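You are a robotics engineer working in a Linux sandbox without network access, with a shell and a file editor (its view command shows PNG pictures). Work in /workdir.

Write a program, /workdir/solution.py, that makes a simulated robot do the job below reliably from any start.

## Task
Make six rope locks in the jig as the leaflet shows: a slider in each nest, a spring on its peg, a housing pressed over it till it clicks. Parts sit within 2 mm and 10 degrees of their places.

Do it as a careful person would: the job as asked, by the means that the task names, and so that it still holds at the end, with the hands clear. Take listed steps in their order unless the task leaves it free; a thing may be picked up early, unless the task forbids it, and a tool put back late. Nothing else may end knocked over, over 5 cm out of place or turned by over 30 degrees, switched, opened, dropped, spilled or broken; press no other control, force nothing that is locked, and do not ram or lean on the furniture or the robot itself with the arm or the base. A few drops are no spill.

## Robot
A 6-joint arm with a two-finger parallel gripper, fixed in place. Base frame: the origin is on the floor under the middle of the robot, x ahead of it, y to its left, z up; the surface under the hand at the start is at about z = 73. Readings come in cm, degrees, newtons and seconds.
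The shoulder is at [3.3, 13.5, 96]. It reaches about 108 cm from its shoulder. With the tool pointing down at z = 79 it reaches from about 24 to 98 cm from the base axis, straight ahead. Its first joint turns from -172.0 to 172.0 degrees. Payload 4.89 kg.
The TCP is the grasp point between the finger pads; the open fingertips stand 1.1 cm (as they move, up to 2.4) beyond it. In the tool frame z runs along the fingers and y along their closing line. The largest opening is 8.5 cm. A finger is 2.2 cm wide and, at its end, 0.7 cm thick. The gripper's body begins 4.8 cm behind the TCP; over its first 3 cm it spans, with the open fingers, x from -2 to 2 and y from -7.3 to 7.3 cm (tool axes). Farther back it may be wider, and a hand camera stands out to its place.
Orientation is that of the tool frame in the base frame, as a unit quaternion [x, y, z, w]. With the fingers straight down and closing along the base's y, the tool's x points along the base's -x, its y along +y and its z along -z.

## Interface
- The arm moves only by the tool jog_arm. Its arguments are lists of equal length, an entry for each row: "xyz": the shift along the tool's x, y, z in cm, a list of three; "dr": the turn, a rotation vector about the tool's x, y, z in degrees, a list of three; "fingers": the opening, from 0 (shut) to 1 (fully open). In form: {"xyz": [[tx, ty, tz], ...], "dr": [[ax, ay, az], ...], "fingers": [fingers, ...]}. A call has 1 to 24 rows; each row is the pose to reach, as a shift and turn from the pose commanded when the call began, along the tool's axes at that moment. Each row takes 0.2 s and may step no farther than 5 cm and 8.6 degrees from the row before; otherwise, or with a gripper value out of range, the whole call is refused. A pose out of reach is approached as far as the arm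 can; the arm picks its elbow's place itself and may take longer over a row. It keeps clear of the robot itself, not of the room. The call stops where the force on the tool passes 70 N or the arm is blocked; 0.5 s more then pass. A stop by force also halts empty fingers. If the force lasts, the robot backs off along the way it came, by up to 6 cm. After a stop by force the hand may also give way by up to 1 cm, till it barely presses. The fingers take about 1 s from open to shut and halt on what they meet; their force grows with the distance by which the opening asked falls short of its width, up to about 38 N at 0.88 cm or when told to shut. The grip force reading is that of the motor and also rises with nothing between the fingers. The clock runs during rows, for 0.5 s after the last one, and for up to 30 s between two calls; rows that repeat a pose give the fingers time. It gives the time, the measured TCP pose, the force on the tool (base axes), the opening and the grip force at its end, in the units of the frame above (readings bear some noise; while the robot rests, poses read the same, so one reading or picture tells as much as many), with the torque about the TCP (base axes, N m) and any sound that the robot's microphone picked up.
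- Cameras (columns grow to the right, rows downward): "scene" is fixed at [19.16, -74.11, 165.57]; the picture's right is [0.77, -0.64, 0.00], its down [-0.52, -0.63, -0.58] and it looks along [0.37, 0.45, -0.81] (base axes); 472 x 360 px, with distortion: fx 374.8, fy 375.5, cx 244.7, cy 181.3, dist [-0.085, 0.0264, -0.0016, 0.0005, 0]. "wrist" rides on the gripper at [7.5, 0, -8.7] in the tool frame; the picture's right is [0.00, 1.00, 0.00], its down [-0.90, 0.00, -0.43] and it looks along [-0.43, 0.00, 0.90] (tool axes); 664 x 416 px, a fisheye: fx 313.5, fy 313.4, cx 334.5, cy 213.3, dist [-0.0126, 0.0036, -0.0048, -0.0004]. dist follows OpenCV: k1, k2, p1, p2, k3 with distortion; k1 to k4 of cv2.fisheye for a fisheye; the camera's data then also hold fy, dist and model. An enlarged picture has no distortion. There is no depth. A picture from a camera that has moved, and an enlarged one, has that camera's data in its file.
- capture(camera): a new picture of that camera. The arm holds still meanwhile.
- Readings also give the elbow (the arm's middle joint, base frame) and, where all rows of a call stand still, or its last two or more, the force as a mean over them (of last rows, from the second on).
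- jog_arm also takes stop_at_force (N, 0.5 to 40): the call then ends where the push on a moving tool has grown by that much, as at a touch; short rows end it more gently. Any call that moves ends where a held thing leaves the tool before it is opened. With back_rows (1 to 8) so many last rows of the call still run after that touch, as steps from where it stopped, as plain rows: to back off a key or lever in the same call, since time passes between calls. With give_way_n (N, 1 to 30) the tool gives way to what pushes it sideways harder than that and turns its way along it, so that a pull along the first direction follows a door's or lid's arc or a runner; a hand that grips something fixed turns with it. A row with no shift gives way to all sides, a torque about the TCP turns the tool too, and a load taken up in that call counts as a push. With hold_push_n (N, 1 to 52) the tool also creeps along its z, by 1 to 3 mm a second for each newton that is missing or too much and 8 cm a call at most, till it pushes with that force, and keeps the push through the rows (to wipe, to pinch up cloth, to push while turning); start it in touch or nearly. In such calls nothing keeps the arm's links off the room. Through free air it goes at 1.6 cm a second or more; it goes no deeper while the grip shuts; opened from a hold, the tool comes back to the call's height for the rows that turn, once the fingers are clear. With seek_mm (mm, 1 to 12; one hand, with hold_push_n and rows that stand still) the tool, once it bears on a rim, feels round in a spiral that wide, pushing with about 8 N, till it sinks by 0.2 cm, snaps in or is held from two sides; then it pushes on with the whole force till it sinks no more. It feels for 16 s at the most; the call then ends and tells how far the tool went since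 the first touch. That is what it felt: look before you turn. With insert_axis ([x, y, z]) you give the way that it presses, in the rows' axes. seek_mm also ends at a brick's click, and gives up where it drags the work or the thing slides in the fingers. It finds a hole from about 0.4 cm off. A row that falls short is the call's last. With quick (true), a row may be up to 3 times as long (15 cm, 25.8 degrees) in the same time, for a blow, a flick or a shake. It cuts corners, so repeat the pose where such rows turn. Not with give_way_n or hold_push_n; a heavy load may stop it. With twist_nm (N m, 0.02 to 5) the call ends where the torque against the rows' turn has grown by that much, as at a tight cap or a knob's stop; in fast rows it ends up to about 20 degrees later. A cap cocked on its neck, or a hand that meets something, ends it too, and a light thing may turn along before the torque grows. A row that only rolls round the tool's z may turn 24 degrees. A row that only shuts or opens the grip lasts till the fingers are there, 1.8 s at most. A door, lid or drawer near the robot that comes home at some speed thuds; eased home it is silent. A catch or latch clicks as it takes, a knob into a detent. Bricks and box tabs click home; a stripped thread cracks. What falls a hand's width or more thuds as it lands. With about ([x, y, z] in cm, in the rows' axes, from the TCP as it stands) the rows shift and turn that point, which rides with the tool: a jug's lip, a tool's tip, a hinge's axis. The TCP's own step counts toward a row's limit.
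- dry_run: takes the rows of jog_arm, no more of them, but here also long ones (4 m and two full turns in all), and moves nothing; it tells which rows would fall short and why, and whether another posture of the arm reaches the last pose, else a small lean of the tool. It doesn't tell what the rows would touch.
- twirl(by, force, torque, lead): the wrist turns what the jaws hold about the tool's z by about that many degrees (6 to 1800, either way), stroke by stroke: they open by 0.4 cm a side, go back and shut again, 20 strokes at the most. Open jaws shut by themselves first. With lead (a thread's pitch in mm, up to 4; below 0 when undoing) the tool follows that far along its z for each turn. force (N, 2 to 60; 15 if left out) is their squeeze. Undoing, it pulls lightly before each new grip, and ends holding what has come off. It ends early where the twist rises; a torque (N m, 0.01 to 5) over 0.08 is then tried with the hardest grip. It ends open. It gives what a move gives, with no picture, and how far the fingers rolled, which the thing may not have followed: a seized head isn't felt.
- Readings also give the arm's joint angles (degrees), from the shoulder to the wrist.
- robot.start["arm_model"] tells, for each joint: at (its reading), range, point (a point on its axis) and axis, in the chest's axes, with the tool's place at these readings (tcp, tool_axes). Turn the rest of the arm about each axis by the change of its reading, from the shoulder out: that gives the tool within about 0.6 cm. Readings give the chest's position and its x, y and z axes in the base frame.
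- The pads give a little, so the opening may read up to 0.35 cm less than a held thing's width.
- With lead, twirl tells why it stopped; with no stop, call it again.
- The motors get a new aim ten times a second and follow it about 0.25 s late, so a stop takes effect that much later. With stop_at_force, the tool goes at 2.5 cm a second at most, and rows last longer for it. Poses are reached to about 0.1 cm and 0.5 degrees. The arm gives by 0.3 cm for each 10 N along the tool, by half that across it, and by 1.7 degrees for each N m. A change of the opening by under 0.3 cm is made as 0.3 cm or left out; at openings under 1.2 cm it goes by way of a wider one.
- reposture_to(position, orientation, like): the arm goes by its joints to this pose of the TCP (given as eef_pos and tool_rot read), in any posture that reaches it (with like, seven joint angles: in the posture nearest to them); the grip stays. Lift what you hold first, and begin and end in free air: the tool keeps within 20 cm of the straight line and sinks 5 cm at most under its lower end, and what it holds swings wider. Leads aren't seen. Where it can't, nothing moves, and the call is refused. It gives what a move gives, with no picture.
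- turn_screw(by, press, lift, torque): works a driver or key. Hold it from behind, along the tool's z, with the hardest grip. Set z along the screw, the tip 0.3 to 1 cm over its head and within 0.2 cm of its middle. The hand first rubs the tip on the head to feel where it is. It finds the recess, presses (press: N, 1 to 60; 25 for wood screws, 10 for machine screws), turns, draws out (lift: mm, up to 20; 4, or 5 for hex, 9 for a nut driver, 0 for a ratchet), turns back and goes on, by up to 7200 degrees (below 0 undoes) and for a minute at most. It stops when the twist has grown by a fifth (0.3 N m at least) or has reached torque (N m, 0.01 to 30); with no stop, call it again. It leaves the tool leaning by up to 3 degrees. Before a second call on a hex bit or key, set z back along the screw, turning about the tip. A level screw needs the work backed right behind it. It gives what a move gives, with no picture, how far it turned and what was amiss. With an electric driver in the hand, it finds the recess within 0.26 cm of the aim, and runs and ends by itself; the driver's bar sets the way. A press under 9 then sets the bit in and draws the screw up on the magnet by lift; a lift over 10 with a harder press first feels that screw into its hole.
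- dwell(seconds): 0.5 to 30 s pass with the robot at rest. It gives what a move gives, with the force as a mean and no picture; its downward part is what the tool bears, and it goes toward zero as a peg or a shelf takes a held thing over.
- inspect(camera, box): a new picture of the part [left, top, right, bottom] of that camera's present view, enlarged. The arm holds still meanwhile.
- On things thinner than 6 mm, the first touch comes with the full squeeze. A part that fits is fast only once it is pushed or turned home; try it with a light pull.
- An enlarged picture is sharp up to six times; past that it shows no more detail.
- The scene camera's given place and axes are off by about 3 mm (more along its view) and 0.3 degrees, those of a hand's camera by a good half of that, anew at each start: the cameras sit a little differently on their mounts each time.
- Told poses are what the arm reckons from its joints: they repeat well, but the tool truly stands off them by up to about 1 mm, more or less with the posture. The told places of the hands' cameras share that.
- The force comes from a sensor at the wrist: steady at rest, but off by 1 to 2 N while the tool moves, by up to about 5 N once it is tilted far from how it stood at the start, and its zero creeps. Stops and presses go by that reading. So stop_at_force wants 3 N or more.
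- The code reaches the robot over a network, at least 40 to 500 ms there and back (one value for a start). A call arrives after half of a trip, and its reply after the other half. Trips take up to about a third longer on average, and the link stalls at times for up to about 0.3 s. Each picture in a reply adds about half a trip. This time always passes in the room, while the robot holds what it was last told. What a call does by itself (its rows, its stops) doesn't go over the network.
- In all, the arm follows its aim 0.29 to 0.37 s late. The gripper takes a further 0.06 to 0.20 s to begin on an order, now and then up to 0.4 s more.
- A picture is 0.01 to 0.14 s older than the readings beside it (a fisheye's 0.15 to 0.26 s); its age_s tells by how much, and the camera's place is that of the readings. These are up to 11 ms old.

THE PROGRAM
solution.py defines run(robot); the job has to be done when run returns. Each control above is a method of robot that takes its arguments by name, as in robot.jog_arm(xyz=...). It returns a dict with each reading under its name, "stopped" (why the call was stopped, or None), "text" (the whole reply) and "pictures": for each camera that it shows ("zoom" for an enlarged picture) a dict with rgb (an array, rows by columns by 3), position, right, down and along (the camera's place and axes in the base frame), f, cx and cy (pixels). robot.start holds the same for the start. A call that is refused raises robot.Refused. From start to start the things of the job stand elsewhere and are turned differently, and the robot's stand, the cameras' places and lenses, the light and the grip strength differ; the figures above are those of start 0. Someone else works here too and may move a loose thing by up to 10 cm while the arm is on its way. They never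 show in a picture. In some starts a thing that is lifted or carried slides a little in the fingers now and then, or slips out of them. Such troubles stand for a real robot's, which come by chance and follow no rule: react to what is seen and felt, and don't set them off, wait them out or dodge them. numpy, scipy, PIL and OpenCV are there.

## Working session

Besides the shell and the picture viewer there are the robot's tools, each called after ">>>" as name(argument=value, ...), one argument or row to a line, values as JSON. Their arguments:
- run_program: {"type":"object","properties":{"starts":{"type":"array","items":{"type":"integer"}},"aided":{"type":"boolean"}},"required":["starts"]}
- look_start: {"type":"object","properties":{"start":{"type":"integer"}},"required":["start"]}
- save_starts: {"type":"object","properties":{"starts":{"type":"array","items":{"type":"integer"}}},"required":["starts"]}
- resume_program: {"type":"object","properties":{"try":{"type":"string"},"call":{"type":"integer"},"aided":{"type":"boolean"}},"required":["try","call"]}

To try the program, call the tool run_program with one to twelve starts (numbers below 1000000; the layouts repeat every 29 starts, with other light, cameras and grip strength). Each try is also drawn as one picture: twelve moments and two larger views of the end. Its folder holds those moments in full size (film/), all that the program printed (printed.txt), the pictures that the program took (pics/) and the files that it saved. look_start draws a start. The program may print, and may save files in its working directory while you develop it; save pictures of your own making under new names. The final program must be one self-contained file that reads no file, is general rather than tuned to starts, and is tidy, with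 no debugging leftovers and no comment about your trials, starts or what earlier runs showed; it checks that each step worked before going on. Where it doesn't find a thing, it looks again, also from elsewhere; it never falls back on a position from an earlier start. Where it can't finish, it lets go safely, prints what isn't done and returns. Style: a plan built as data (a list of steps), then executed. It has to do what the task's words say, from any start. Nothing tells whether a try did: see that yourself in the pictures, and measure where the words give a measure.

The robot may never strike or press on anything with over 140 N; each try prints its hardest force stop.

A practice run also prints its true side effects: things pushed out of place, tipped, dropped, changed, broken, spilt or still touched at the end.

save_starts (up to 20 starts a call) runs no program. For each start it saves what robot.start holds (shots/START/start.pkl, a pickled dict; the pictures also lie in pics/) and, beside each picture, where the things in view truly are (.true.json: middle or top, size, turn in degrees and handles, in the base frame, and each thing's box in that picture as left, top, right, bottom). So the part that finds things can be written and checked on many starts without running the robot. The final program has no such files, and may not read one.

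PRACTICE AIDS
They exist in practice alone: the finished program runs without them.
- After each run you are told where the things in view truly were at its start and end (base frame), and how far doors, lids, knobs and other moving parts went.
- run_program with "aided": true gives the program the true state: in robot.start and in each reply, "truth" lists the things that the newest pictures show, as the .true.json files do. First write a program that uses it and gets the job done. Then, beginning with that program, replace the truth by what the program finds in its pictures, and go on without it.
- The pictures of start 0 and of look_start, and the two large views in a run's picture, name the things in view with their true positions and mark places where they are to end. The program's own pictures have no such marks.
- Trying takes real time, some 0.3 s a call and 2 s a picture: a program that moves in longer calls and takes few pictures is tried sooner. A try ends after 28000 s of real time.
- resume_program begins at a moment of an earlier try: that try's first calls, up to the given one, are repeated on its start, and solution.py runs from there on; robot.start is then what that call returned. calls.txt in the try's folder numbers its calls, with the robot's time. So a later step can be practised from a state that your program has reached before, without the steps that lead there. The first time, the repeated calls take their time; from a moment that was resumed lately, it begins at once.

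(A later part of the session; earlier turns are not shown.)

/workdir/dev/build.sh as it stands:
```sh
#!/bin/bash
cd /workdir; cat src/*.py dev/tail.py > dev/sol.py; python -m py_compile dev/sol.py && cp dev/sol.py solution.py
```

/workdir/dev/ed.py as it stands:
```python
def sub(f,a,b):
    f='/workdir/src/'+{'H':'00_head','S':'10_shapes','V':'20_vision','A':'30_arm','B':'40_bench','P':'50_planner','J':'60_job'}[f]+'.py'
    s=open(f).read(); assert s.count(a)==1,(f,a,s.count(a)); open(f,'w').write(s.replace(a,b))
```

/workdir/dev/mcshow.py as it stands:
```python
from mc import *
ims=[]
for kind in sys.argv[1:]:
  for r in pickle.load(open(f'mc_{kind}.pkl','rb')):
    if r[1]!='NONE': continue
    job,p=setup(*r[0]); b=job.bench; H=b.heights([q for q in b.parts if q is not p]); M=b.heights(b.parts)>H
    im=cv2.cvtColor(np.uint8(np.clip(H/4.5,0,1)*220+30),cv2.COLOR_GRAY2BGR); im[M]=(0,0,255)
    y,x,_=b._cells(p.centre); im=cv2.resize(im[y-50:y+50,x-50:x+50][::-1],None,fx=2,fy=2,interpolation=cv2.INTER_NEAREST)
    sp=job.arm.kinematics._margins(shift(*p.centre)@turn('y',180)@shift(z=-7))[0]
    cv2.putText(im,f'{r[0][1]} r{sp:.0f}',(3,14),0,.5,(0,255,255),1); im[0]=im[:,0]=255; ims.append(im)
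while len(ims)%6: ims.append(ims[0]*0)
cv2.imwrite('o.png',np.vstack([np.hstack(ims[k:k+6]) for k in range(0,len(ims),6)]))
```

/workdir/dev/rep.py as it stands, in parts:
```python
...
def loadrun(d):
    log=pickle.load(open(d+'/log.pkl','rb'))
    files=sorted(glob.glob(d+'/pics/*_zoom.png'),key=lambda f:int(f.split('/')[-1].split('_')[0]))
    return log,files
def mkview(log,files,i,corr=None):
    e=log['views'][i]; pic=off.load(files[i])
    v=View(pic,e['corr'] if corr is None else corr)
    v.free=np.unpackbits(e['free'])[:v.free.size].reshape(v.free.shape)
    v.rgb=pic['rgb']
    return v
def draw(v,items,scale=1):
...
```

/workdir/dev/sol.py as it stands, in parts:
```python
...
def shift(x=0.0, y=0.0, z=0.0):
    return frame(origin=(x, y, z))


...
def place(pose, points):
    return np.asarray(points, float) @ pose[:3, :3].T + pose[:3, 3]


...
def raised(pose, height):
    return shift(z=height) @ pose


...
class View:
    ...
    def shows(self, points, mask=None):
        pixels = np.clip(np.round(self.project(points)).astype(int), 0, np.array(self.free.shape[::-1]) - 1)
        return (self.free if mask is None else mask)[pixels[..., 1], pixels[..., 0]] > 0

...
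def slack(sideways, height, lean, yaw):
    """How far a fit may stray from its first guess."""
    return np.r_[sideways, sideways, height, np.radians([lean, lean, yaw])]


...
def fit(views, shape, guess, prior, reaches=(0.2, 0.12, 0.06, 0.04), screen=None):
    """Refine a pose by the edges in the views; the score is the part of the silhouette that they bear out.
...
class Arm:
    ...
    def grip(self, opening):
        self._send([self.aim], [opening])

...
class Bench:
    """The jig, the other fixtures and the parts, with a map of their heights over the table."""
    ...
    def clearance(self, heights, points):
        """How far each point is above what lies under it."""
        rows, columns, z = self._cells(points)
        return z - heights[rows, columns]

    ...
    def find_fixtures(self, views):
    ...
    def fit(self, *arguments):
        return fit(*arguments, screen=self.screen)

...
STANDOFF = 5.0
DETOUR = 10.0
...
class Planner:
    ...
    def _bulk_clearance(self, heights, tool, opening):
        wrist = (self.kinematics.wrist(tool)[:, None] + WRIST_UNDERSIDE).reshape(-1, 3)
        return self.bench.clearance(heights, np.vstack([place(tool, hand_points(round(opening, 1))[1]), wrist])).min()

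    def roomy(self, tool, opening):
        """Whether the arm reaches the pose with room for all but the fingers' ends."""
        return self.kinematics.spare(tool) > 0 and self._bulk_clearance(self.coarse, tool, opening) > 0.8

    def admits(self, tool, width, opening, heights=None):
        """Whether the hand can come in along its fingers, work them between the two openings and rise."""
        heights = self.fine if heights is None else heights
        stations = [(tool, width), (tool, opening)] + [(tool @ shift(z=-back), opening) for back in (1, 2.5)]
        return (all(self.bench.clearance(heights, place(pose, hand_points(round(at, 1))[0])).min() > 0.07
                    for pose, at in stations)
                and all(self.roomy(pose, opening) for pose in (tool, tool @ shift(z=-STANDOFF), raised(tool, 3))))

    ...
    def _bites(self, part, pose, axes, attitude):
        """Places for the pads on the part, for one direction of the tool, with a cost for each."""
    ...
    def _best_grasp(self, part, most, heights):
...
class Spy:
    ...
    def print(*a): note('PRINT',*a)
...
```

View /workdir/dev/o.png

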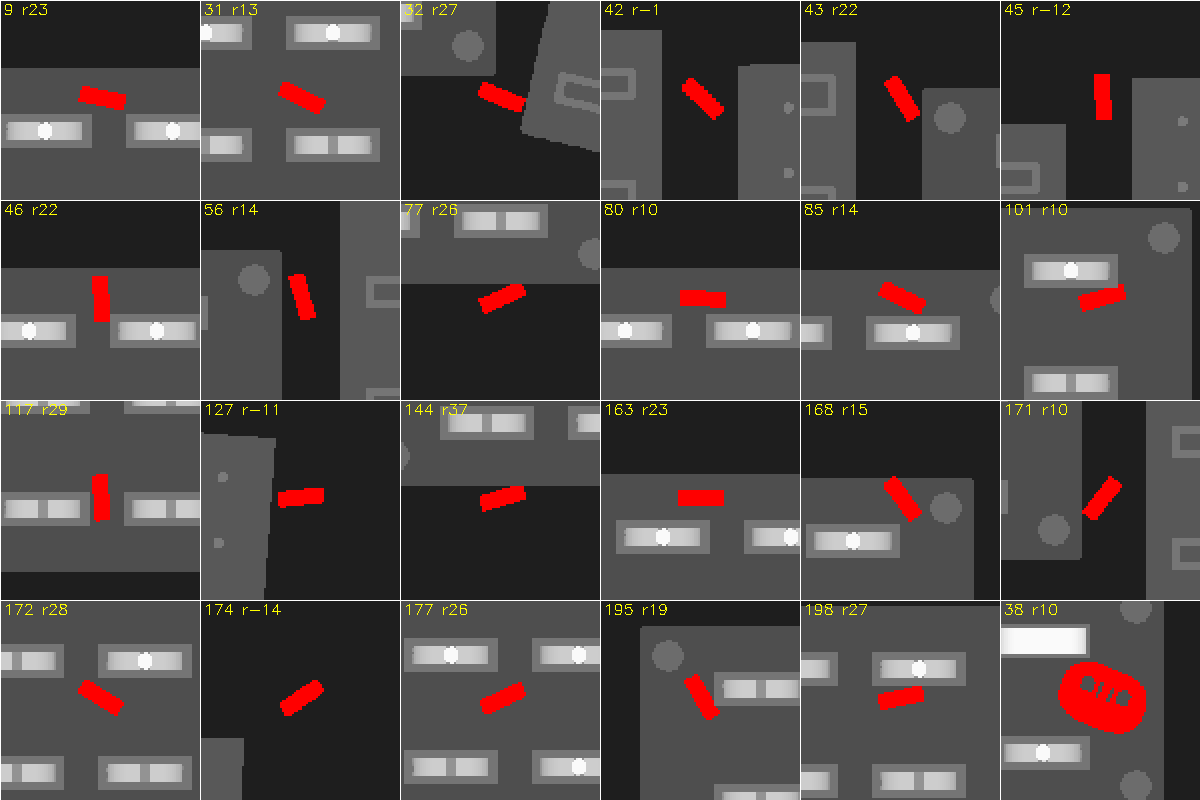

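```bash
cd /workdir/dev; grep -h "grip spring" ../runs/02*/notes.txt | awk '$7>1.5' | head; python - <<'E'
from ed import sub
sub('P','''class Planner:
''','''@dataclass(frozen=True)
class Margin:
    """Room kept round the fingers (in cells) and under the hand, and the share of a face that counts for a grip."""
    cells: int
    headroom: float
    core: float


AMPLE, SCANT, BARE = Margin(2, 0.8, 0.5), Margin(1, 0.2, 0.75), Margin(0, 0.2, 0.75)


class Planner:
''')
sub('P','''        self.bare, self.snug, self.fine, self.coarse = (cv2.dilate(heights, np.ones((n, n))) for n in (1, 3, 5, 15))
        self.ceiling = np.maximum(self.coarse, 3.0)
''','''        *self.widened, self.coarse = (cv2.dilate(heights, np.ones((2 * cells + 1,) * 2)) for cells in (0, 1, 2, 7))
        self.ceiling = np.maximum(self.coarse, 3.0)
''')
sub('P','''    def roomy(self, tool, opening):''','''    def roomy(self, tool, opening, margin=AMPLE):''')
sub('P',"self._bulk_clearance(self.coarse, tool, opening) > 0.8","self._bulk_clearance(self.coarse, tool, opening) > margin.headroom")
sub('P',"    def admits(self, tool, width, opening, heights=None):","    def admits(self, tool, width, opening, margin=AMPLE):")
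sub('P',"        heights = self.fine if heights is None else heights\n","        heights = self.widened[margin.cells]\n")
sub('P',"                and all(self.roomy(pose, opening) for pose in (tool, tool @ shift(z=-STANDOFF), raised(tool, 3))))","""                and all(self.roomy(pose, opening, margin)
                        for pose in (tool, tool @ shift(z=-STANDOFF), raised(tool, 3))))""")
sub('P',"self.bench.clearance(self.fine, over_nest)","self.bench.clearance(self.widened[AMPLE.cells], over_nest)")
sub('P',"                  for twist in (0, 12, -12, 24, -24)]","                  for twist in (0, 12, -12, 24, -24, 36, -36)]")
sub('P',"                    + [(y, part.pose, DETOUR)])","                    + [(y, pose, cost + DETOUR) for pose, cost in twists[:5]])")
sub('P',"            return [(line, pose, cost + extra) for pose, cost in twists for","            return [(line, pose, cost + extra) for pose, cost in twists[:5] for")
sub('P',"for tilt in (0, 15, -15, 25,","for tilt in (0, 6, -6, 15, -15, 25,")
sub('P',"    def _bites(self, part, pose, axes, attitude):","    def _bites(self, part, pose, axes, attitude, margin):")
sub('P',"        cores = [(patch + patch.mean(0)) / 2 for patch in patches]","        cores = [margin.core * patch + (1 - margin.core) * patch.mean(0) for patch in patches]")
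sub('P',"    def _best_grasp(self, part, most, heights):","    def _best_grasp(self, part, most, margin):")
sub('P',"self.roomy(raised(rough, 0.5), 3.0):","self.roomy(raised(rough, 0.5), 3.0, margin):")
sub('P',"""            for extra, grasp in sorted(self._bites(part, pose, axes, attitude), key=lambda entry: entry[0])[:60]:
                if cost + extra < least and self.admits(grasp.tool, grasp.width, grasp.opening, heights):""","""            bites = sorted(self._bites(part, pose, axes, attitude, margin), key=lambda entry: entry[0])
            for extra, grasp in bites[:60]:
                if cost + extra < least and self.admits(grasp.tool, grasp.width, grasp.opening, margin):""")
sub('P',"DETOUR - 1, self.fine)","DETOUR - 1, AMPLE)")
sub('P',"np.inf, self.fine)","np.inf, AMPLE)")
sub('P',"(self._best_grasp(part, np.inf, heights) for heights in (self.fine, self.snug, self.bare))","(self._best_grasp(part, np.inf, margin) for margin in (AMPLE, SCANT, BARE))")
E
bash build.sh; grep -n "self.fine\|self.snug" sol.py; time OMP_NUM_THREADS=1 python mc.py spring 300;  python mcshow.py spring
```

```text
 922s c401 v88 grip spring 2.08 2.10 [0.04 -0.01 0.20]
spring {'ok': 124, 'ok-flat': 114, 'cramped-ends': 9, 'ok-ends': 39, 'NONE': 3, 'cramped': 1, 'cramped-flat': 10} max 10s
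   [(32, 12.7, -7.0, 157), (45, 30.9, 9.6, 94), (215, 13.8, 5.6, 98)]
real	2m57.251s
user	5m48.531s
sys	0m2.807s
```

View /workdir/dev/o.png

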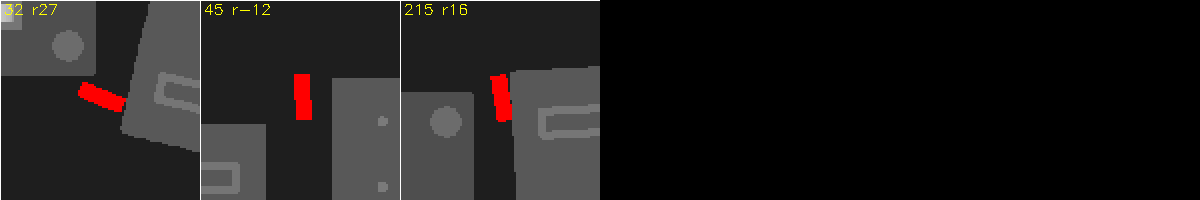

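```bash
cd /workdir/dev; cat > fx.py <<'E'
from rep import *
import sol
for run in ['030_start24','030_start20']+[f'032_start{s}' for s in (5,12,14,17,21)]:
    log,files=loadrun('/workdir/runs/'+run); st=log['views'][-1]; corr=st['corr']
    V=[mkview(log,files,i,corr) for i in [0]+list(range(6,16))]
    T={x['name']:x for c,ts in log['truth'] for x in ts}; T['peg bar']=T['spring rack']
    b=Bench(st['state'][0]); N=[]; sol.note=lambda *a:N.append(a[2]); b.find_fixtures(V)
    print(run,[(s.name[:3],round(float(sc),2),(p[:2,3]-T[s.name]['centre'][:2]).round(2).tolist()) for (s,p),sc in zip(b.fixtures[2:],N[1:])])
    if '24' in run:
        s,p=b.fixtures[3]; q=p.copy(); q[:2,3]=T[s.name]['centre'][:2]; f=fit(V,s,q,slack(1,.001,.001,3),(.15,.1)); print(f.score,f.pose[:3,3])
        v=max(V[1:],key=lambda v:v.shows(place(p,s.hull)).mean()); cv2.imwrite('o.png',draw(v,[(s,p)],1.4))
E
python fx.py
```

```text
030_start24 [('hou', 0.65, [-0.09, -0.06]), ('sli', 0.36, [-0.54, 0.16]), ('peg', 0.67, [-0.02, 0.09])]
0.7081754302451039 [ 57.58 -54.5   72.92]Traceback (most recent call last):
  File "/workdir/dev/fx.py", line 6, in <module>
    T={x['name']:x for c,ts in log['truth'] for x in ts}; T['peg bar']=T['spring rack']
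                                                                       ~^^^^^^^^^^^^^^^
KeyError: 'spring rack'
```

```bash
cd /workdir && ls && ls dev && wc -l src/*.py && ls runs 2>/dev/null | tail -20
```

```text
dev
pics
runs
shots
solution.py
src
src_bak6
start0
__pycache__
build.sh
cal0.pkl
cal017_0.pkl
cal017_1.pkl
cal017_2.pkl
cal017_3.pkl
cal017_4.pkl
cal017_5.pkl
cal017_6.pkl
cal017_7.pkl
cal017_8.pkl
cal017_9.pkl
cal19.pkl
cal3.pkl
coil.py
det.py
det10.sh
ed.py
ex.py
f1.py
f2.py
final.sh
final_v1.py
fx.py
h1.py
hold.py
hold2.py
hooks.py
inject.py
lib.py
lint.py
mc.py
mc_housing.pkl
mc_slider.pkl
mc_spring.pkl
mcshow.py
miss.py
mk.py
mont.py
o.png
off.py
pics.py
plan.py
r20.py
r20b.py
rep.py
replay.py
s20.pkl
show.py
sol.py
solid_030_start20.pkl
solid_030_start24.pkl
solid_032_start12.pkl
solid_032_start14.pkl
solid_032_start17.pkl
solid_032_start21.pkl
solid_032_start5.pkl
src_018
sum.sh
tail.py
tr.py
v1.py
v2.py
v3.py
v4.py
v5.py
v6.py
v7.py
x_close.py
  105 src/00_head.py
  166 src/10_shapes.py
  341 src/20_vision.py
  194 src/30_arm.py
  347 src/40_bench.py
  248 src/50_planner.py
  488 src/60_job.py
 1889 total
027_start35
027_start36
027_start37
027_start42
027_start45
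028_start20
028_start21
028_start22
028_start23
028_start24
030_start20
030_start21
030_start24
031_start21
031_start24
032_start12
032_start14
032_start17
032_start21
032_start5
```

```bash
cd /workdir && cat src/00_head.py src/10_shapes.py src/20_vision.py
```

```text
"""Assemble six rope locks in the jig: sliders first, then springs, then housings.

Things are found by fitting outline models to pictures of the hand's camera. A part that
lies flat, leans or stands far off is first set down upright on a free spot of the table.
Lengths are in cm, angles in degrees, poses are 4 x 4 matrices in the base frame.
A part's own frame has x along its length, y up as it sits in the jig, z through its faces.
"""
import itertools
from dataclasses import dataclass
from functools import cached_property, lru_cache
from typing import Callable

import cv2
import numpy as np
from scipy.spatial.transform import Rotation

TABLE_GUESS = 73.0
UP = np.array([0.0, 0.0, 1.0])


class Setback(Exception):
    """An action did not work out; the step may be tried again."""


class Impasse(Setback):
    """A setback that trying again at once will not mend."""


# ---------------------------------------------------------------- poses

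def unit(v):
    v = np.asarray(v, float)
    return v / np.maximum(np.linalg.norm(v, axis=-1, keepdims=True), 1e-12)


def frame(axes=np.eye(3), origin=(0, 0, 0)):
    pose = np.eye(4)
    pose[:3, :3], pose[:3, 3] = axes, origin
    return pose


def shift(x=0.0, y=0.0, z=0.0):
    return frame(origin=(x, y, z))


def turn(axis, degrees):
    axis = np.eye(3)["xyz".index(axis)] if isinstance(axis, str) else unit(axis)
    return frame(cv2.Rodrigues(axis * np.radians(degrees))[0])


def inverse(pose):
    return frame(pose[:3, :3].T, -pose[:3, :3].T @ pose[:3, 3])


def place(pose, points):
    return np.asarray(points, float) @ pose[:3, :3].T + pose[:3, 3]


def nudged(pose, step):
    """The pose shifted by step[:3] and turned by the rotation vector step[3:] about its origin."""
    return frame(cv2.Rodrigues(np.asarray(step[3:], float))[0] @ pose[:3, :3], pose[:3, 3] + step[:3])


def raised(pose, height):
    return shift(z=height) @ pose


def angle_between(a, b):
    return np.degrees(np.arccos(np.clip(unit(a) @ unit(b), -1, 1)))


def heading(v):
    return np.degrees(np.arctan2(v[1], v[0]))


def level(degrees):
    return np.array([np.cos(np.radians(degrees)), np.sin(np.radians(degrees)), 0.0])


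def wrapped(degrees):
    return (degrees + 180) % 360 - 180


def gap(a, b):
    """Distance and angle between two poses."""
    cosine = (np.trace(a[:3, :3].T @ b[:3, :3]) - 1) / 2
    return np.linalg.norm(a[:3, 3] - b[:3, 3]), np.degrees(np.arccos(np.clip(cosine, -1, 1)))


def same_pose(a, b, distance, angle):
    return all(np.less(gap(a, b), (distance, angle)))


def blend(a, b, share):
    rotvec = Rotation.from_matrix(b[:3, :3] @ a[:3, :3].T).as_rotvec()
    return nudged(a, share * np.r_[b[:3, 3] - a[:3, 3], rotvec])


def apart(a, b):
    """Horizontal distance between two poses."""
    return np.linalg.norm(a[:2, 3] - b[:2, 3])


STANDING = turn("x", 90)


# ---------------------------------------------------------------- shapes

def arc(centre, radii, start, stop, power=2.0):
    angles = np.radians(np.linspace(start, stop, 40))
    c, s = np.cos(angles), np.sin(angles)
    return centre + np.c_[np.sign(c) * abs(c) ** (2 / power), np.sign(s) * abs(s) ** (2 / power)] * radii


def mirrored(right_half):
    return np.vstack([right_half, right_half[::-1] * [-1, 1]])


def rectangle(x, y, length, width):
    return np.array([[1, -1], [1, 1], [-1, 1], [-1, -1]]) * [length / 2, width / 2] + [x, y]


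def circle(x, y, radius):
    return arc([x, y], radius, 0, 351)


BOX_SIDES = np.array([[k, (k + 1) % 4, k + 4, (k + 1) % 4 + 4] for k in range(4)])


def corner_posts(corners, wall):
    """For a box with walls that thick, the outer and the inner edge of each of its four corners."""
    outer = corners.reshape(2, 4, 3)
    inner = outer + wall * sum(unit(np.roll(outer, step, 1) - outer) for step in (1, -1))
    return np.concatenate([outer, inner]).swapaxes(0, 1)


class Slab:
    """An outline with holes, all counter-clockwise, drawn out along z from low to high."""
    CELL = 0.02

    def __init__(self, outline, low, high, holes=(), rounding=0.0, spacing=0.1, creases=()):
        self.outline, self.holes, self.creases = outline, holes, np.reshape(creases, (-1, 2))
        self.low, self.high, self.rounding, self.spacing = low, high, rounding, spacing
        rims = [self._sample(loop) for loop in [outline] + [hole[::-1] for hole in holes]]
        self.rim, self.normal = (np.vstack([rim[k] for rim in rims]) for k in (0, 1))
        starts = np.cumsum([0] + [len(rim[0]) for rim in rims])
        self.following = np.concatenate([np.roll(np.arange(a, b), -1) for a, b in zip(starts, starts[1:])])
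        self.in_hole = np.arange(len(self.rim)) >= starts[1]
        self.corner = outline.min(0) - 0.1
        self.solid = np.zeros(np.ceil((outline.max(0) + 0.1 - self.corner) / self.CELL).astype(int)[::-1], np.uint8)
        for loop, value in [(outline, 1)] + [(hole, 0) for hole in holes]:
            cv2.fillPoly(self.solid, [np.round((loop - self.corner) / self.CELL).astype(np.int32)], value)
        self.solid = cv2.erode(self.solid, np.ones((5, 5), np.uint8))

    def _sample(self, loop):
        closed = np.vstack([loop, loop[:1]])
        run = np.r_[0, np.cumsum(np.linalg.norm(np.diff(closed, axis=0), axis=1))]
        count = int(run[-1] / self.spacing)
        stations = (np.arange(count) + 0.5) * run[-1] / count

        def at(s):
            return np.c_[np.interp(s % run[-1], run, closed[:, 0]), np.interp(s % run[-1], run, closed[:, 1])]
        tangent = unit(at(stations + 0.03) - at(stations - 0.03))
        return at(stations), np.c_[tangent[:, 1], -tangent[:, 0]]

    def _hidden(self, points, eye):
        rays = unit(eye - points)
        faces = np.where(rays[:, 2] > 0, self.high - self.rounding, self.low + self.rounding)
        to_face = (faces - points[:, 2]) / (rays[:, 2] + 1e-9)
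        depth = np.clip(to_face, 0, 3.0)[:, None, None] * np.linspace(0.12, 1, 8)[:, None]
        cells = ((points[:, None, :2] + depth * rays[:, None, :2] - self.corner) / self.CELL).astype(int)
        cells = np.clip(cells, 0, np.array(self.solid.shape[::-1]) - 1)
        return self.solid[cells[..., 1], cells[..., 0]].any(1) & (to_face > 0.01)

    def edges(self, eye):
        """Silhouette points seen from the eye and, for each, the direction away from the material."""
        r, count = self.rounding, len(self.rim)
        core = np.c_[self.rim - r * self.normal, np.zeros(count)]
        normal = np.c_[self.normal, np.zeros(count)]
        tangent = np.c_[-normal[:, 1], normal[:, 0], np.zeros(count)]
        wall_seen = np.sum(normal * (eye - core), 1) > 0
        points, tangents, away = [], [], []
        for side, z in ((1, self.high - r), (-1, self.low + r)):
            chosen = wall_seen != (side * (eye[2] - z) > 0)
            points.append(core[chosen] + z * UP)
            tangents.append(tangent[chosen])
            away.append(normal[chosen] + side * UP)
        turning = np.flatnonzero(wall_seen != wall_seen[self.following])
        smooth = np.sum(normal[turning] * normal[self.following[turning]], 1) > 0.9
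        turning = turning[smooth & ~self.in_hole[turning]]
        for z in np.arange(self.low + r + 0.05, self.high - r, self.spacing):
            points.append(core[turning] + z * UP)
            tangents.append(np.tile(UP, (len(turning), 1)))
            away.append(normal[turning])
            outward = unit(np.c_[-np.sign(self.creases[:, 0]), np.sign(self.creases[:, 1]), 0 * self.creases[:, 0]])
            points.append(np.c_[self.creases, np.full(len(outward), z)] - r * outward)
            tangents.append(np.tile(UP, (len(outward), 1)))
            away.append(outward)
        points, tangents, away = np.vstack(points), np.vstack(tangents), np.vstack(away)
        across = unit(np.cross(tangents, eye - points))
        across *= np.sign(np.sum(across * away, 1))[:, None]
        points = points + r * across
        length = np.linalg.norm(np.cross(tangents, unit(eye - points)), axis=1)
        shown = ~self._hidden(points, eye) & (length > 0.4)
        return points[shown], across[shown]

    def corners(self):
        return np.vstack([np.c_[self.outline, np.full(len(self.outline), z)] for z in (self.low, self.high)])

    def cloud(self):
        """Points all over the faces and the outer wall."""
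        face = np.argwhere(self.solid[::5, ::5])[:, ::-1] * 5 * self.CELL + self.corner
        wall = self.rim[~self.in_hole]
        layers = np.linspace(self.low, self.high, int((self.high - self.low) / 0.1) + 2)
        return np.vstack([np.c_[face, np.full(len(face), z)] for z in (self.low, self.high)]
                         + [np.c_[wall, np.full(len(wall), z)] for z in layers])


class Shape:
    """A thing made of slabs: those in `seen` are fitted to pictures, all of them are obstacles."""

    def __init__(self, name, seen, unseen=(), axes=np.eye(4)):
        self.name, self.seen, self.slabs, self.axes = name, list(seen), list(seen) + list(unseen), axes
        self.hull = place(axes, np.vstack([slab.corners() for slab in self.slabs]))
        self.cloud = place(axes, np.vstack([slab.cloud() for slab in self.slabs]))
        self.half = self.hull.max(0)

    def edges(self, eye):
        found = [slab.edges(eye @ self.axes[:3, :3]) for slab in self.seen]
        return (place(self.axes, np.vstack([f[k] for f in found])) for k in (0, 1))

    def bottom(self, pose):
        return place(pose, self.hull)[:, 2].min()


def frames_on_board(spots, outer, inner, low, high):
    return [Slab(rectangle(x, y, *outer), low, high, [rectangle(x, y, *inner)], spacing=0.15) for x, y in spots]


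def rack(name, outer, inner):
    spots = itertools.product((-3.1, 3.1), (-5.6, 0, 5.6))
    board = Slab(rectangle(0, 0, 13.2, 16.4), 0, 1.2, spacing=0.3)
    return Shape(name, [board] + frames_on_board(spots, outer, inner, 1.2, 1.8))


SLOT_FLOOR = 0.11
SLIDER = Shape("slider", [Slab(
    mirrored(np.vstack([arc([0.9, -0.4], 0.9, -90, 0), arc([0.69, 0.19], 1.11, 0, 90),
                        [[0.365, 1.3], [0.365, SLOT_FLOOR]]])),
    -0.33, 0.33, [circle(x, 0.05, 0.395) for x in (-0.96, 0.96)], rounding=0.05,
    creases=[(-0.38, 1.285), (0.38, 1.285)])])
HOUSING = Shape("housing", [Slab(
    mirrored(np.vstack([np.maximum(arc([0, -0.02], [2.1, 1.45], -90, 0, 2.7), [0, -1.42]),
                        arc([0, -0.02], [2.1, 1.44], 0, 90, 2.7)])),
    -0.555, 0.555, [circle(x, -0.395, 0.393) for x in (-0.96, 0.96)]
    + [rectangle(x, -0.325, 0.17, 0.79) for x in (-0.3, 0.3)], rounding=0.07)])
SPRING = Shape("spring", [Slab(circle(0, 0, 0.3), -1.05, 1.05)], axes=turn("x", -90))

PLATE, NEST_TOP, NEST_ROOM = 1.0, 1.8, (2.1, 0.6)
NESTS = [(x, y) for y in (2.8, -2.8) for x in (6.4, 0.0, -6.4)]
BOLTS = list(itertools.product((-11.05, 11.05), (-4.45, 4.45)))
NEST_WALLS = Shape("nests", [Slab(rectangle(x, y, 4.49, 1.53), PLATE, NEST_TOP) for x, y in NESTS])
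NEST = Shape("nest", [Slab(rectangle(0, 0, 4.49, 1.53), PLATE, NEST_TOP)])
JIG = Shape("jig", NEST_WALLS.seen + [Slab(rectangle(0, 0, 24.65, 11.65), 0, PLATE, spacing=0.2)],
            [Slab(circle(x, y, 0.66), PLATE, PLATE + 0.6) for x, y in BOLTS])
RACKS = [rack("housing rack", (5.0, 1.9), (4.35, 1.27)), rack("slider rack", (4.4, 1.4), (3.75, 0.76))]
PEG_BAR = Shape("peg bar", [Slab(rectangle(0, 0, 4.8, 20.4), 0, 1.2, spacing=0.3)],
                [Slab(circle(0, y, 0.16), 1.2, 1.9) for y in np.arange(-2.5, 3) * 3.26])

LEAFLET = Shape("leaflet", [Slab(rectangle(0, 14.85, 42, 29.7), -0.3, 0, spacing=0.4)], axes=turn("x", 63.3))
LETTERING = np.c_[rectangle(0, -5.0, 7.4, 0.9), np.full(4, PLATE)]

# ---------------------------------------------------------------- pictures

BLANK, OPEN, EDGED = range(3)


def camera_pose(picture):
    axes = np.column_stack([picture[k] for k in ("right", "down", "along")])
    u, _, vt = np.linalg.svd(axes)
    return frame(u @ vt, picture["position"])


def sample(image, pixels):
    pixels = np.ascontiguousarray(pixels, np.float32)
    values = cv2.remap(image, pixels.reshape(len(pixels), -1, 2), None, cv2.INTER_LINEAR,
                       borderMode=cv2.BORDER_REPLICATE)
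    return values.reshape(pixels.shape[:-1] + image.shape[2:])


class View:
    """An enlarged picture with its camera; `free` is 0 where the hand hides the room."""

    def __init__(self, picture, correction, blinds=()):
        self.told = camera_pose(picture)
        self.pose = self.told @ correction
        self.focal, self.centre = picture["f"], np.array([picture["cx"], picture["cy"]])
        self.image = cv2.GaussianBlur(picture["rgb"].astype(np.float32), (0, 0), 0.8)
        self.free = np.ones(self.image.shape[:2], np.uint8)
        self.free[:3], self.free[-3:], self.free[:, :3], self.free[:, -3:] = 0, 0, 0, 0
        for corners in blinds:
            self.paint(self.free, corners, 0)

    @property
    def eye(self):
        return self.pose[:3, 3]

    def project(self, points):
        local = (np.asarray(points) - self.eye) @ self.pose[:3, :3]
        return self.centre + self.focal * local[..., :2] / np.maximum(local[..., 2:], 0.5)

    def cast(self, pixels, height):
        """The points at that height which the pixels show."""
        pixels = np.asarray(pixels, float)
        rays = np.concatenate([(pixels - self.centre) / self.focal, np.ones_like(pixels[..., :1])], -1)
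        rays = rays @ self.pose[:3, :3].T
        return self.eye + rays * (height - self.eye[2]) / np.minimum(rays[..., 2:], -0.1)

    def scale(self, point):
        """Pixels for each cm at that point."""
        return self.focal / max((point - self.eye) @ self.pose[:3, 2], 1.0)

    def paint(self, mask, points, value, grow=0):
        """Fill the outline of the convex body of these points, as far as it lies before the camera."""
        depth = (points - self.eye) @ self.pose[:3, 2] - 2.0
        before, behind = depth > 0, depth <= 0
        if not before.any():
            return
        share = (depth[before, None] / (depth[before, None] - depth[behind]))[..., None]
        cuts = points[before, None] * (1 - share) + points[behind] * share
        points = np.vstack([points[before], cuts.reshape(-1, 3)])
        hull = cv2.convexHull(np.round(self.project(points)).astype(np.int32))
        cv2.fillConvexPoly(mask, hull, value)
        if grow >= 1:
            cv2.polylines(mask, [hull], True, value, int(2 * grow))

    def shows(self, points, mask=None):
        pixels = np.clip(np.round(self.project(points)).astype(int), 0, np.array(self.free.shape[::-1]) - 1)
        return (self.free if mask is None else mask)[pixels[..., 1], pixels[..., 0]] > 0

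    @cached_property
    def typical_scale(self):
        return self.scale(self.cast(np.array(self.free.shape[::-1]) / 2, TABLE_GUESS + 1))

    def _slopes(self):
        shade = np.log(self.image.mean(2) + 20)
        return [cv2.Sobel(shade, cv2.CV_32F, *way, scale=1 / 8) for way in ((1, 0), (0, 1))]

    @cached_property
    def busy(self):
        """From 0 where the picture is plain to 1 at edges and fine texture."""
        slope = np.hypot(*self._slopes())
        floor = 2 * float(np.median(slope))
        return cv2.dilate(np.clip((slope - floor) / max(0.02, 1.5 * floor), 0, 1), np.ones((3, 3)))

    @cached_property
    def glitter(self):
        """High where the picture is busy and also shows something slim and brighter than its ground."""
        shade, shrink = np.log(self.image + 20), min(1.0, 24 / self.typical_scale)
        small = cv2.resize(shade, None, fx=shrink, fy=shrink, interpolation=cv2.INTER_AREA)
        disc = cv2.getStructuringElement(cv2.MORPH_ELLIPSE, (int(0.95 * shrink * self.typical_scale) | 1,) * 2)
        excess = (shade - cv2.resize(cv2.morphologyEx(small, cv2.MORPH_OPEN, disc), shade.shape[1::-1])).max(2)
        floor = float(np.median(excess))
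        return np.minimum(self.busy, np.clip((excess - 1.5 * floor) / max(0.05, 2 * floor), 0, 1))

    @cached_property
    def tangle(self):
        """High where fine lines run in all directions, as on a spring; low along straight edges."""
        gx, gy = self._slopes()
        xx, yy, xy = (cv2.GaussianBlur(product, (0, 0), max(1.5, 0.08 * self.typical_scale))
                      for product in (gx * gx, gy * gy, gx * gy))
        spread = np.hypot((xx - yy) / 2, xy)
        weak, strong = (np.sqrt(np.maximum((xx + yy) / 2 + sign * spread, 0)) for sign in (-1, 1))
        floor = 2 * float(np.median(weak))
        return np.minimum(self.busy, np.clip((weak - 0.1 * strong - floor) / max(0.016, floor), 0, 1))

    def wire(self, mask):
        """How much each pixel of the mask looks like part of a spring."""
        return np.maximum(self.tangle * (mask != BLANK), self.glitter * (mask == OPEN))

    def outline(self, shape, pose):
        """The shape's silhouette points in the base frame, with their outward directions."""
        points, away = shape.edges(place(inverse(pose), self.eye))
        return place(pose, points), away @ pose[:3, :3].T


# ---------------------------------------------------------------- coarse search

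class EdgeMap:
    """How strongly a view shows edges of each direction, on a grid in a level plane."""
    DIRECTIONS = 8

    def __init__(self, view, height, cell, mask=None, reach=55.0):
        self.view, self.height, self.cell = view, height, cell
        rows, columns = view.free.shape
        footprint = view.cast([[0, 0], [columns, 0], [0, rows], [columns, rows]], height)[:, :2]
        middle = view.cast([columns / 2, rows / 2], height)
        self.corner = np.maximum(footprint.min(0), middle[:2] - reach)
        size = np.ceil((np.minimum(footprint.max(0), middle[:2] + reach) - self.corner) / cell).astype(int)
        x, y = np.meshgrid(*(self.corner[k] + (np.arange(2 * size[k]) - 0.5) * cell / 2 for k in (0, 1)))
        points = np.dstack([x, y, np.full_like(x, height)])
        blur = max(0.3, 0.2 * cell * view.scale(middle))
        colour = np.log(sample(cv2.GaussianBlur(view.image, (0, 0), blur), view.project(points)) + 20)
        shown = cv2.erode(view.shows(points, mask).astype(np.uint8), np.ones((3, 3), np.uint8)) > 0
        gx, gy = (cv2.Sobel(colour, cv2.CV_32F, *d, scale=1 / 8) for d in ((1, 0), (0, 1)))
        xx, yy, xy = (gx * gx).mean(2), (gy * gy).mean(2), (gx * gy).mean(2)
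        power = np.sqrt((xx - yy) ** 2 + 4 * xy ** 2) + 1e-12
        floor = np.median(np.sqrt(power[shown])) if shown.any() else 0.0
        strength = np.clip((np.sqrt(power) - 2 * floor) / max(0.03, 4 * floor), 0, 1) * shown
        self.maps = np.empty((self.DIRECTIONS, size[1], size[0]), np.float32)
        for k in range(self.DIRECTIONS):
            double = 2 * np.pi * k / self.DIRECTIONS
            agree = ((xx - yy) * np.cos(double) + 2 * xy * np.sin(double)) / power
            response = np.where(shown, strength * np.clip(2.5 * agree - 1.2, 0, 1), 0.25).astype(np.float32)
            response = cv2.dilate(response, np.ones((3, 3), np.uint8))
            self.maps[k] = cv2.resize(response, tuple(size), interpolation=cv2.INTER_AREA)
        self.maps -= 0.6 * self.maps.min(0)

    def _flat(self, points):
        eye = self.view.eye
        return (eye + (points - eye) * (self.height - eye[2]) / (points[..., 2:] - eye[2]))[..., :2]

    def match(self, shape, pose, span, most=90):
        """The best score of the shape within a level shift of `span`, and its pose there."""
        points, away = self.view.outline(shape, pose)
        stride = len(points) // most + 1
        points, away = points[::stride], away[::stride]
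        flat = self._flat(points)
        tangent = self._flat(points + 0.01 * np.cross(away, unit(self.view.eye - points))) - flat
        kinds = np.round(np.arctan2(tangent[:, 0], -tangent[:, 1]) / np.pi * self.DIRECTIONS).astype(int)
        cells = np.round((flat - self.corner) / self.cell).astype(int)
        reach = int(np.ceil(span / self.cell))
        low, high = cells.min(0) - reach, cells.max(0) + reach + 1
        window = self._window(low, high)
        patches = np.lib.stride_tricks.sliding_window_view(window, (2 * reach + 1,) * 2, axis=(1, 2))
        cells -= low + reach
        scores = patches[kinds % self.DIRECTIONS, cells[:, 1], cells[:, 0]].mean(0)
        row, column = np.unravel_index(scores.argmax(), scores.shape)
        stretch = self.cell * (self.view.eye[2] - pose[2, 3]) / (self.view.eye[2] - self.height)
        return scores[row, column], shift((column - reach) * stretch, (row - reach) * stretch) @ pose

    def _window(self, low, high):
        size = np.array(self.maps.shape[:0:-1])
        if (low >= 0).all() and (high <= size).all():
            return self.maps[:, low[1]:high[1], low[0]:high[0]]
        window = np.full((self.DIRECTIONS, *(high - low)[::-1]), 0.1, np.float32)
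        a, b = np.maximum(low, 0), np.minimum(high, size)
        if (b > a).all():
            window[:, a[1] - low[1]:b[1] - low[1], a[0] - low[0]:b[0] - low[0]] = self.maps[:, a[1]:b[1], a[0]:b[0]]
        return window


# ---------------------------------------------------------------- fine fit

@dataclass
class Contacts:
    """Silhouette points of a model beside the edges that a picture shows near them."""
    points: np.ndarray
    normals: np.ndarray
    targets: np.ndarray
    weights: np.ndarray
    share: float


def find_edges(view, shape, pose, reach, screen=None):
    """Look across the shape's silhouette, up to `reach` cm each way, for an edge in the picture."""
    points, away = view.outline(shape, pose)
    shown = view.shows(points + reach * away) & view.shows(points - reach * away)
    if screen:
        shown &= ~screen(view.eye, points)
    share = shown.mean() if len(shown) else 0.0
    if shown.sum() < 6:
        return Contacts(np.zeros((0, 3)), np.zeros((0, 2)), np.zeros((0, 2)), np.zeros(0), share)
    points, away = points[shown], away[shown]
    pixels = view.project(points)
    tangents = unit(view.project(points + 0.01 * np.cross(away, unit(view.eye - points))) - pixels)
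    normals = np.c_[tangents[:, 1], -tangents[:, 0]]
    normals *= np.sign(np.sum(normals * (view.project(points + 0.01 * away) - pixels), 1))[:, None]
    scale = view.scale(pose[:3, 3])
    half = int(max(2.5, reach * scale)) + 2
    steps, sideways = np.arange(-half, half + 1), np.array([-1, 0, 1]) * max(1.0, 0.025 * scale)
    strips = sample(view.image, pixels[:, None, None] + steps[:, None, None] * normals[:, None, None]
                    + sideways[:, None] * tangents[:, None, None])
    profile = strips.mean(2)
    slope = np.sqrt(((profile[:, 2:] - profile[:, :-2]) ** 2).mean(2)) / 2
    slant = np.sqrt(((strips[:, 1:-1, 2] - strips[:, 1:-1, 0]) ** 2).mean(2)) / (2 * sideways[2])
    contrast = np.maximum(slope - 1.5 * slant, 0) / (profile[:, 1:-1].mean(2) + 20)
    peaks = (slope[:, 1:-1] >= slope[:, :-2]) & (slope[:, 1:-1] > slope[:, 2:])
    merit = peaks * np.sqrt(contrast[:, 1:-1]) * (1 - 0.5 * (steps[2:-2] / half) ** 2)
    rows, best = np.arange(len(points)), merit.argmax(1) + 1
    before, peak, after = (slope[rows, best + k] for k in (-1, 0, 1))
    offsets = steps[best + 1] + np.clip(0.5 * (before - after) / np.minimum(before - 2 * peak + after, -1e-6), -1, 1)
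    weights = np.clip((contrast[rows, best] - 0.004) / 0.014, 0, 1) * (merit.max(1) > 0)
    return Contacts(points, normals, pixels + offsets[:, None] * normals, weights, share)


def residuals(view, contacts, origin):
    """Edge offsets in cm and their derivatives by a shift and a turn about the origin."""
    local = (contacts.points - view.eye) @ view.pose[:3, :3]
    offsets = np.sum((contacts.targets - view.project(contacts.points)) * contacts.normals, 1)
    along = -np.sum(contacts.normals * local[:, :2], 1) / local[:, 2]
    by_shift = np.c_[contacts.normals, along] @ view.pose[:3, :3].T
    return offsets * local[:, 2] / view.focal, np.c_[by_shift, np.cross(contacts.points - origin, by_shift)]


def trust(contacts, offsets, width):
    return contacts.weights / (1 + (offsets / width) ** 2) ** 2


def slack(sideways, height, lean, yaw):
    """How far a fit may stray from its first guess."""
    return np.r_[sideways, sideways, height, np.radians([lean, lean, yaw])]


@dataclass
class Fit:
    pose: np.ndarray
    score: float
    share: float

    @property
    def credit(self):
        """The score, lowered where the views show little of the thing."""
        return self.score * np.interp(self.share, [0.5, 1.0, 1.6], [0.3, 0.88, 1.0])


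def fit(views, shape, guess, prior, reaches=(0.2, 0.12, 0.06, 0.04), screen=None):
    """Refine a pose by the edges in the views; the score is the part of the silhouette that they bear out.

    The first view is the reference; each of the others may be off by a small shift of its own.
    `screen` tells which points are hidden from an eye.
    """
    play = [0.003 * np.linalg.norm(view.eye - guess[:3, 3]) for view in views[1:]]
    prior = np.diag(np.r_[prior, np.repeat(play, 3)] ** -2.0)
    step, noise = np.zeros(len(prior)), 0.04
    for reach in reaches:
        rows, shares = [], []
        for k, view in enumerate(views):
            own = np.eye(3, len(step), 3 + 3 * k) * (k > 0)
            pose = shift(*own @ step) @ nudged(guess, step[:6])
            contacts = find_edges(view, shape, pose, reach, screen)
            offsets, slopes = residuals(view, contacts, pose[:3, 3])
            rows.append((offsets, slopes @ np.eye(6, len(step)) + slopes[:, :3] @ own, contacts.weights))
            shares.append(contacts.share)
        offsets, slopes, weights = map(np.concatenate, zip(*rows))
        change = np.zeros(len(step))
        for width in (reach, 0.6 * reach, 0.4 * reach):
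            weight = weights / (1 + ((offsets - slopes @ change) / width) ** 2) ** 2 / noise ** 2
            change = np.linalg.solve(slopes.T * weight @ slopes + prior, slopes.T * weight @ offsets - prior @ step)
        step += change
    borne = weights / (1 + ((offsets - slopes @ change) / 0.035) ** 4)
    return Fit(nudged(guess, step[:6]), borne.mean() if len(borne) else 0.0, sum(shares))


def find_coil(view, pose, span, mask):
    """The spring shows as a patch of wire on a plain ground; its best place within `span` at the pose's height."""
    scale = view.scale(pose[:3, 3])
    outline = cv2.convexHull(view.project(place(pose, SPRING.hull)).astype(np.float32))[:, 0]
    rim, reach = int(0.1 * scale) + 8, int(span * scale) + 1
    corner = np.floor(outline.min(0)).astype(int) - rim
    size = np.ceil(outline.max(0)).astype(int) + rim - corner
    if not view.shows(pose[:3, 3] + [[0, 0, 0], pose[:3, 1], -pose[:3, 1]]).any():
        return Fit(pose, 0.0, 0.0)
    outside = np.ones(size[::-1], np.uint8)
    cv2.fillConvexPoly(outside, np.round((outline - corner) * 16).astype(np.int32), 0, shift=4)
    distance = cv2.distanceTransform(outside, cv2.DIST_L2, 3)
    move = np.float32([[1, 0, reach - corner[0]], [0, 1, reach - corner[1]]])
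    valid, busy = (cv2.warpAffine(image, move, tuple(size + 2 * reach)) for image in
                   (np.float32(mask != BLANK), view.wire(mask)))
    means = []
    for kernel, doubt, guess in ((distance <= 2, 0.25, 0.3), ((distance > 3) & (distance < rim - 1), 0.1, 0.5)):
        kernel = np.float32(kernel / kernel.sum())
        seen, total = (cv2.matchTemplate(image, kernel, cv2.TM_CCORR) for image in (valid, busy))
        means.append((total + doubt * guess * (1 - seen)) / (seen + doubt * (1 - seen)))
    scores = cv2.GaussianBlur(means[0] - means[1], (0, 0), 1.0)
    row, column = np.unravel_index(scores.argmax(), scores.shape)
    centre = view.cast(view.project(pose[:3, 3]) + [column - reach, row - reach], pose[2, 3])
    found = frame(pose[:3, :3], centre)
    return Fit(found, scores[row, column], view.shows(place(found, SPRING.cloud[::7])).mean())


def calibrate(views, jig):
    """Fit the jig's pose and the camera's true seat on the hand to views from several sides."""
    jig, seen = shift(*jig[:3, 3]) @ turn("z", heading(jig[:3, 0])), []
    for view in views:
        view.pose = view.told
        rough = EdgeMap(view, jig[2, 3] + NEST_TOP, 0.08).match(NEST_WALLS, jig, 1.5, 300)[1]
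        seen.append(fit([view], NEST_WALLS, rough, slack(1, 0.5, 0.1, 2), (0.2, 0.15, 0.1, 0.06)).pose)
    correction, step = np.eye(4), np.zeros(12)
    prior = np.diag(1 / np.r_[5, 5, 5, 0.001, 0.001, 0.2, 0.25, 0.25, 0.25, 0.004, 0.004, 0.004] ** 2)
    for reach in (None, None, 0.1, 0.06, 0.06):
        pose = nudged(jig, step[:6])
        normal, right = prior.copy(), -prior @ step
        for view, apparent in zip(views, seen):
            if reach is None:
                view.pose = view.told
                contacts = find_edges(view, NEST_WALLS, apparent, 0.06)
                contacts.points = place(pose @ inverse(apparent), contacts.points)
            view.pose = view.told @ correction
            if reach is not None:
                contacts = find_edges(view, NEST_WALLS, pose, reach)
            offsets, by_jig = residuals(view, contacts, pose[:3, 3])
            by_eye = -residuals(view, contacts, view.eye)[1]
            slopes = np.c_[by_jig, by_eye[:, :3] @ view.pose[:3, :3], by_eye[:, 3:] @ view.pose[:3, :3]]
            weight = trust(contacts, offsets, reach or 9.0) / 0.15 ** 2
            normal += slopes.T * weight @ slopes
            right += slopes.T * weight @ offsets
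        step += np.linalg.solve(normal, right)
        correction = nudged(np.eye(4), step[6:])
    for view in views:
        view.pose = view.told @ correction
    return nudged(jig, step[:6]), correction
```

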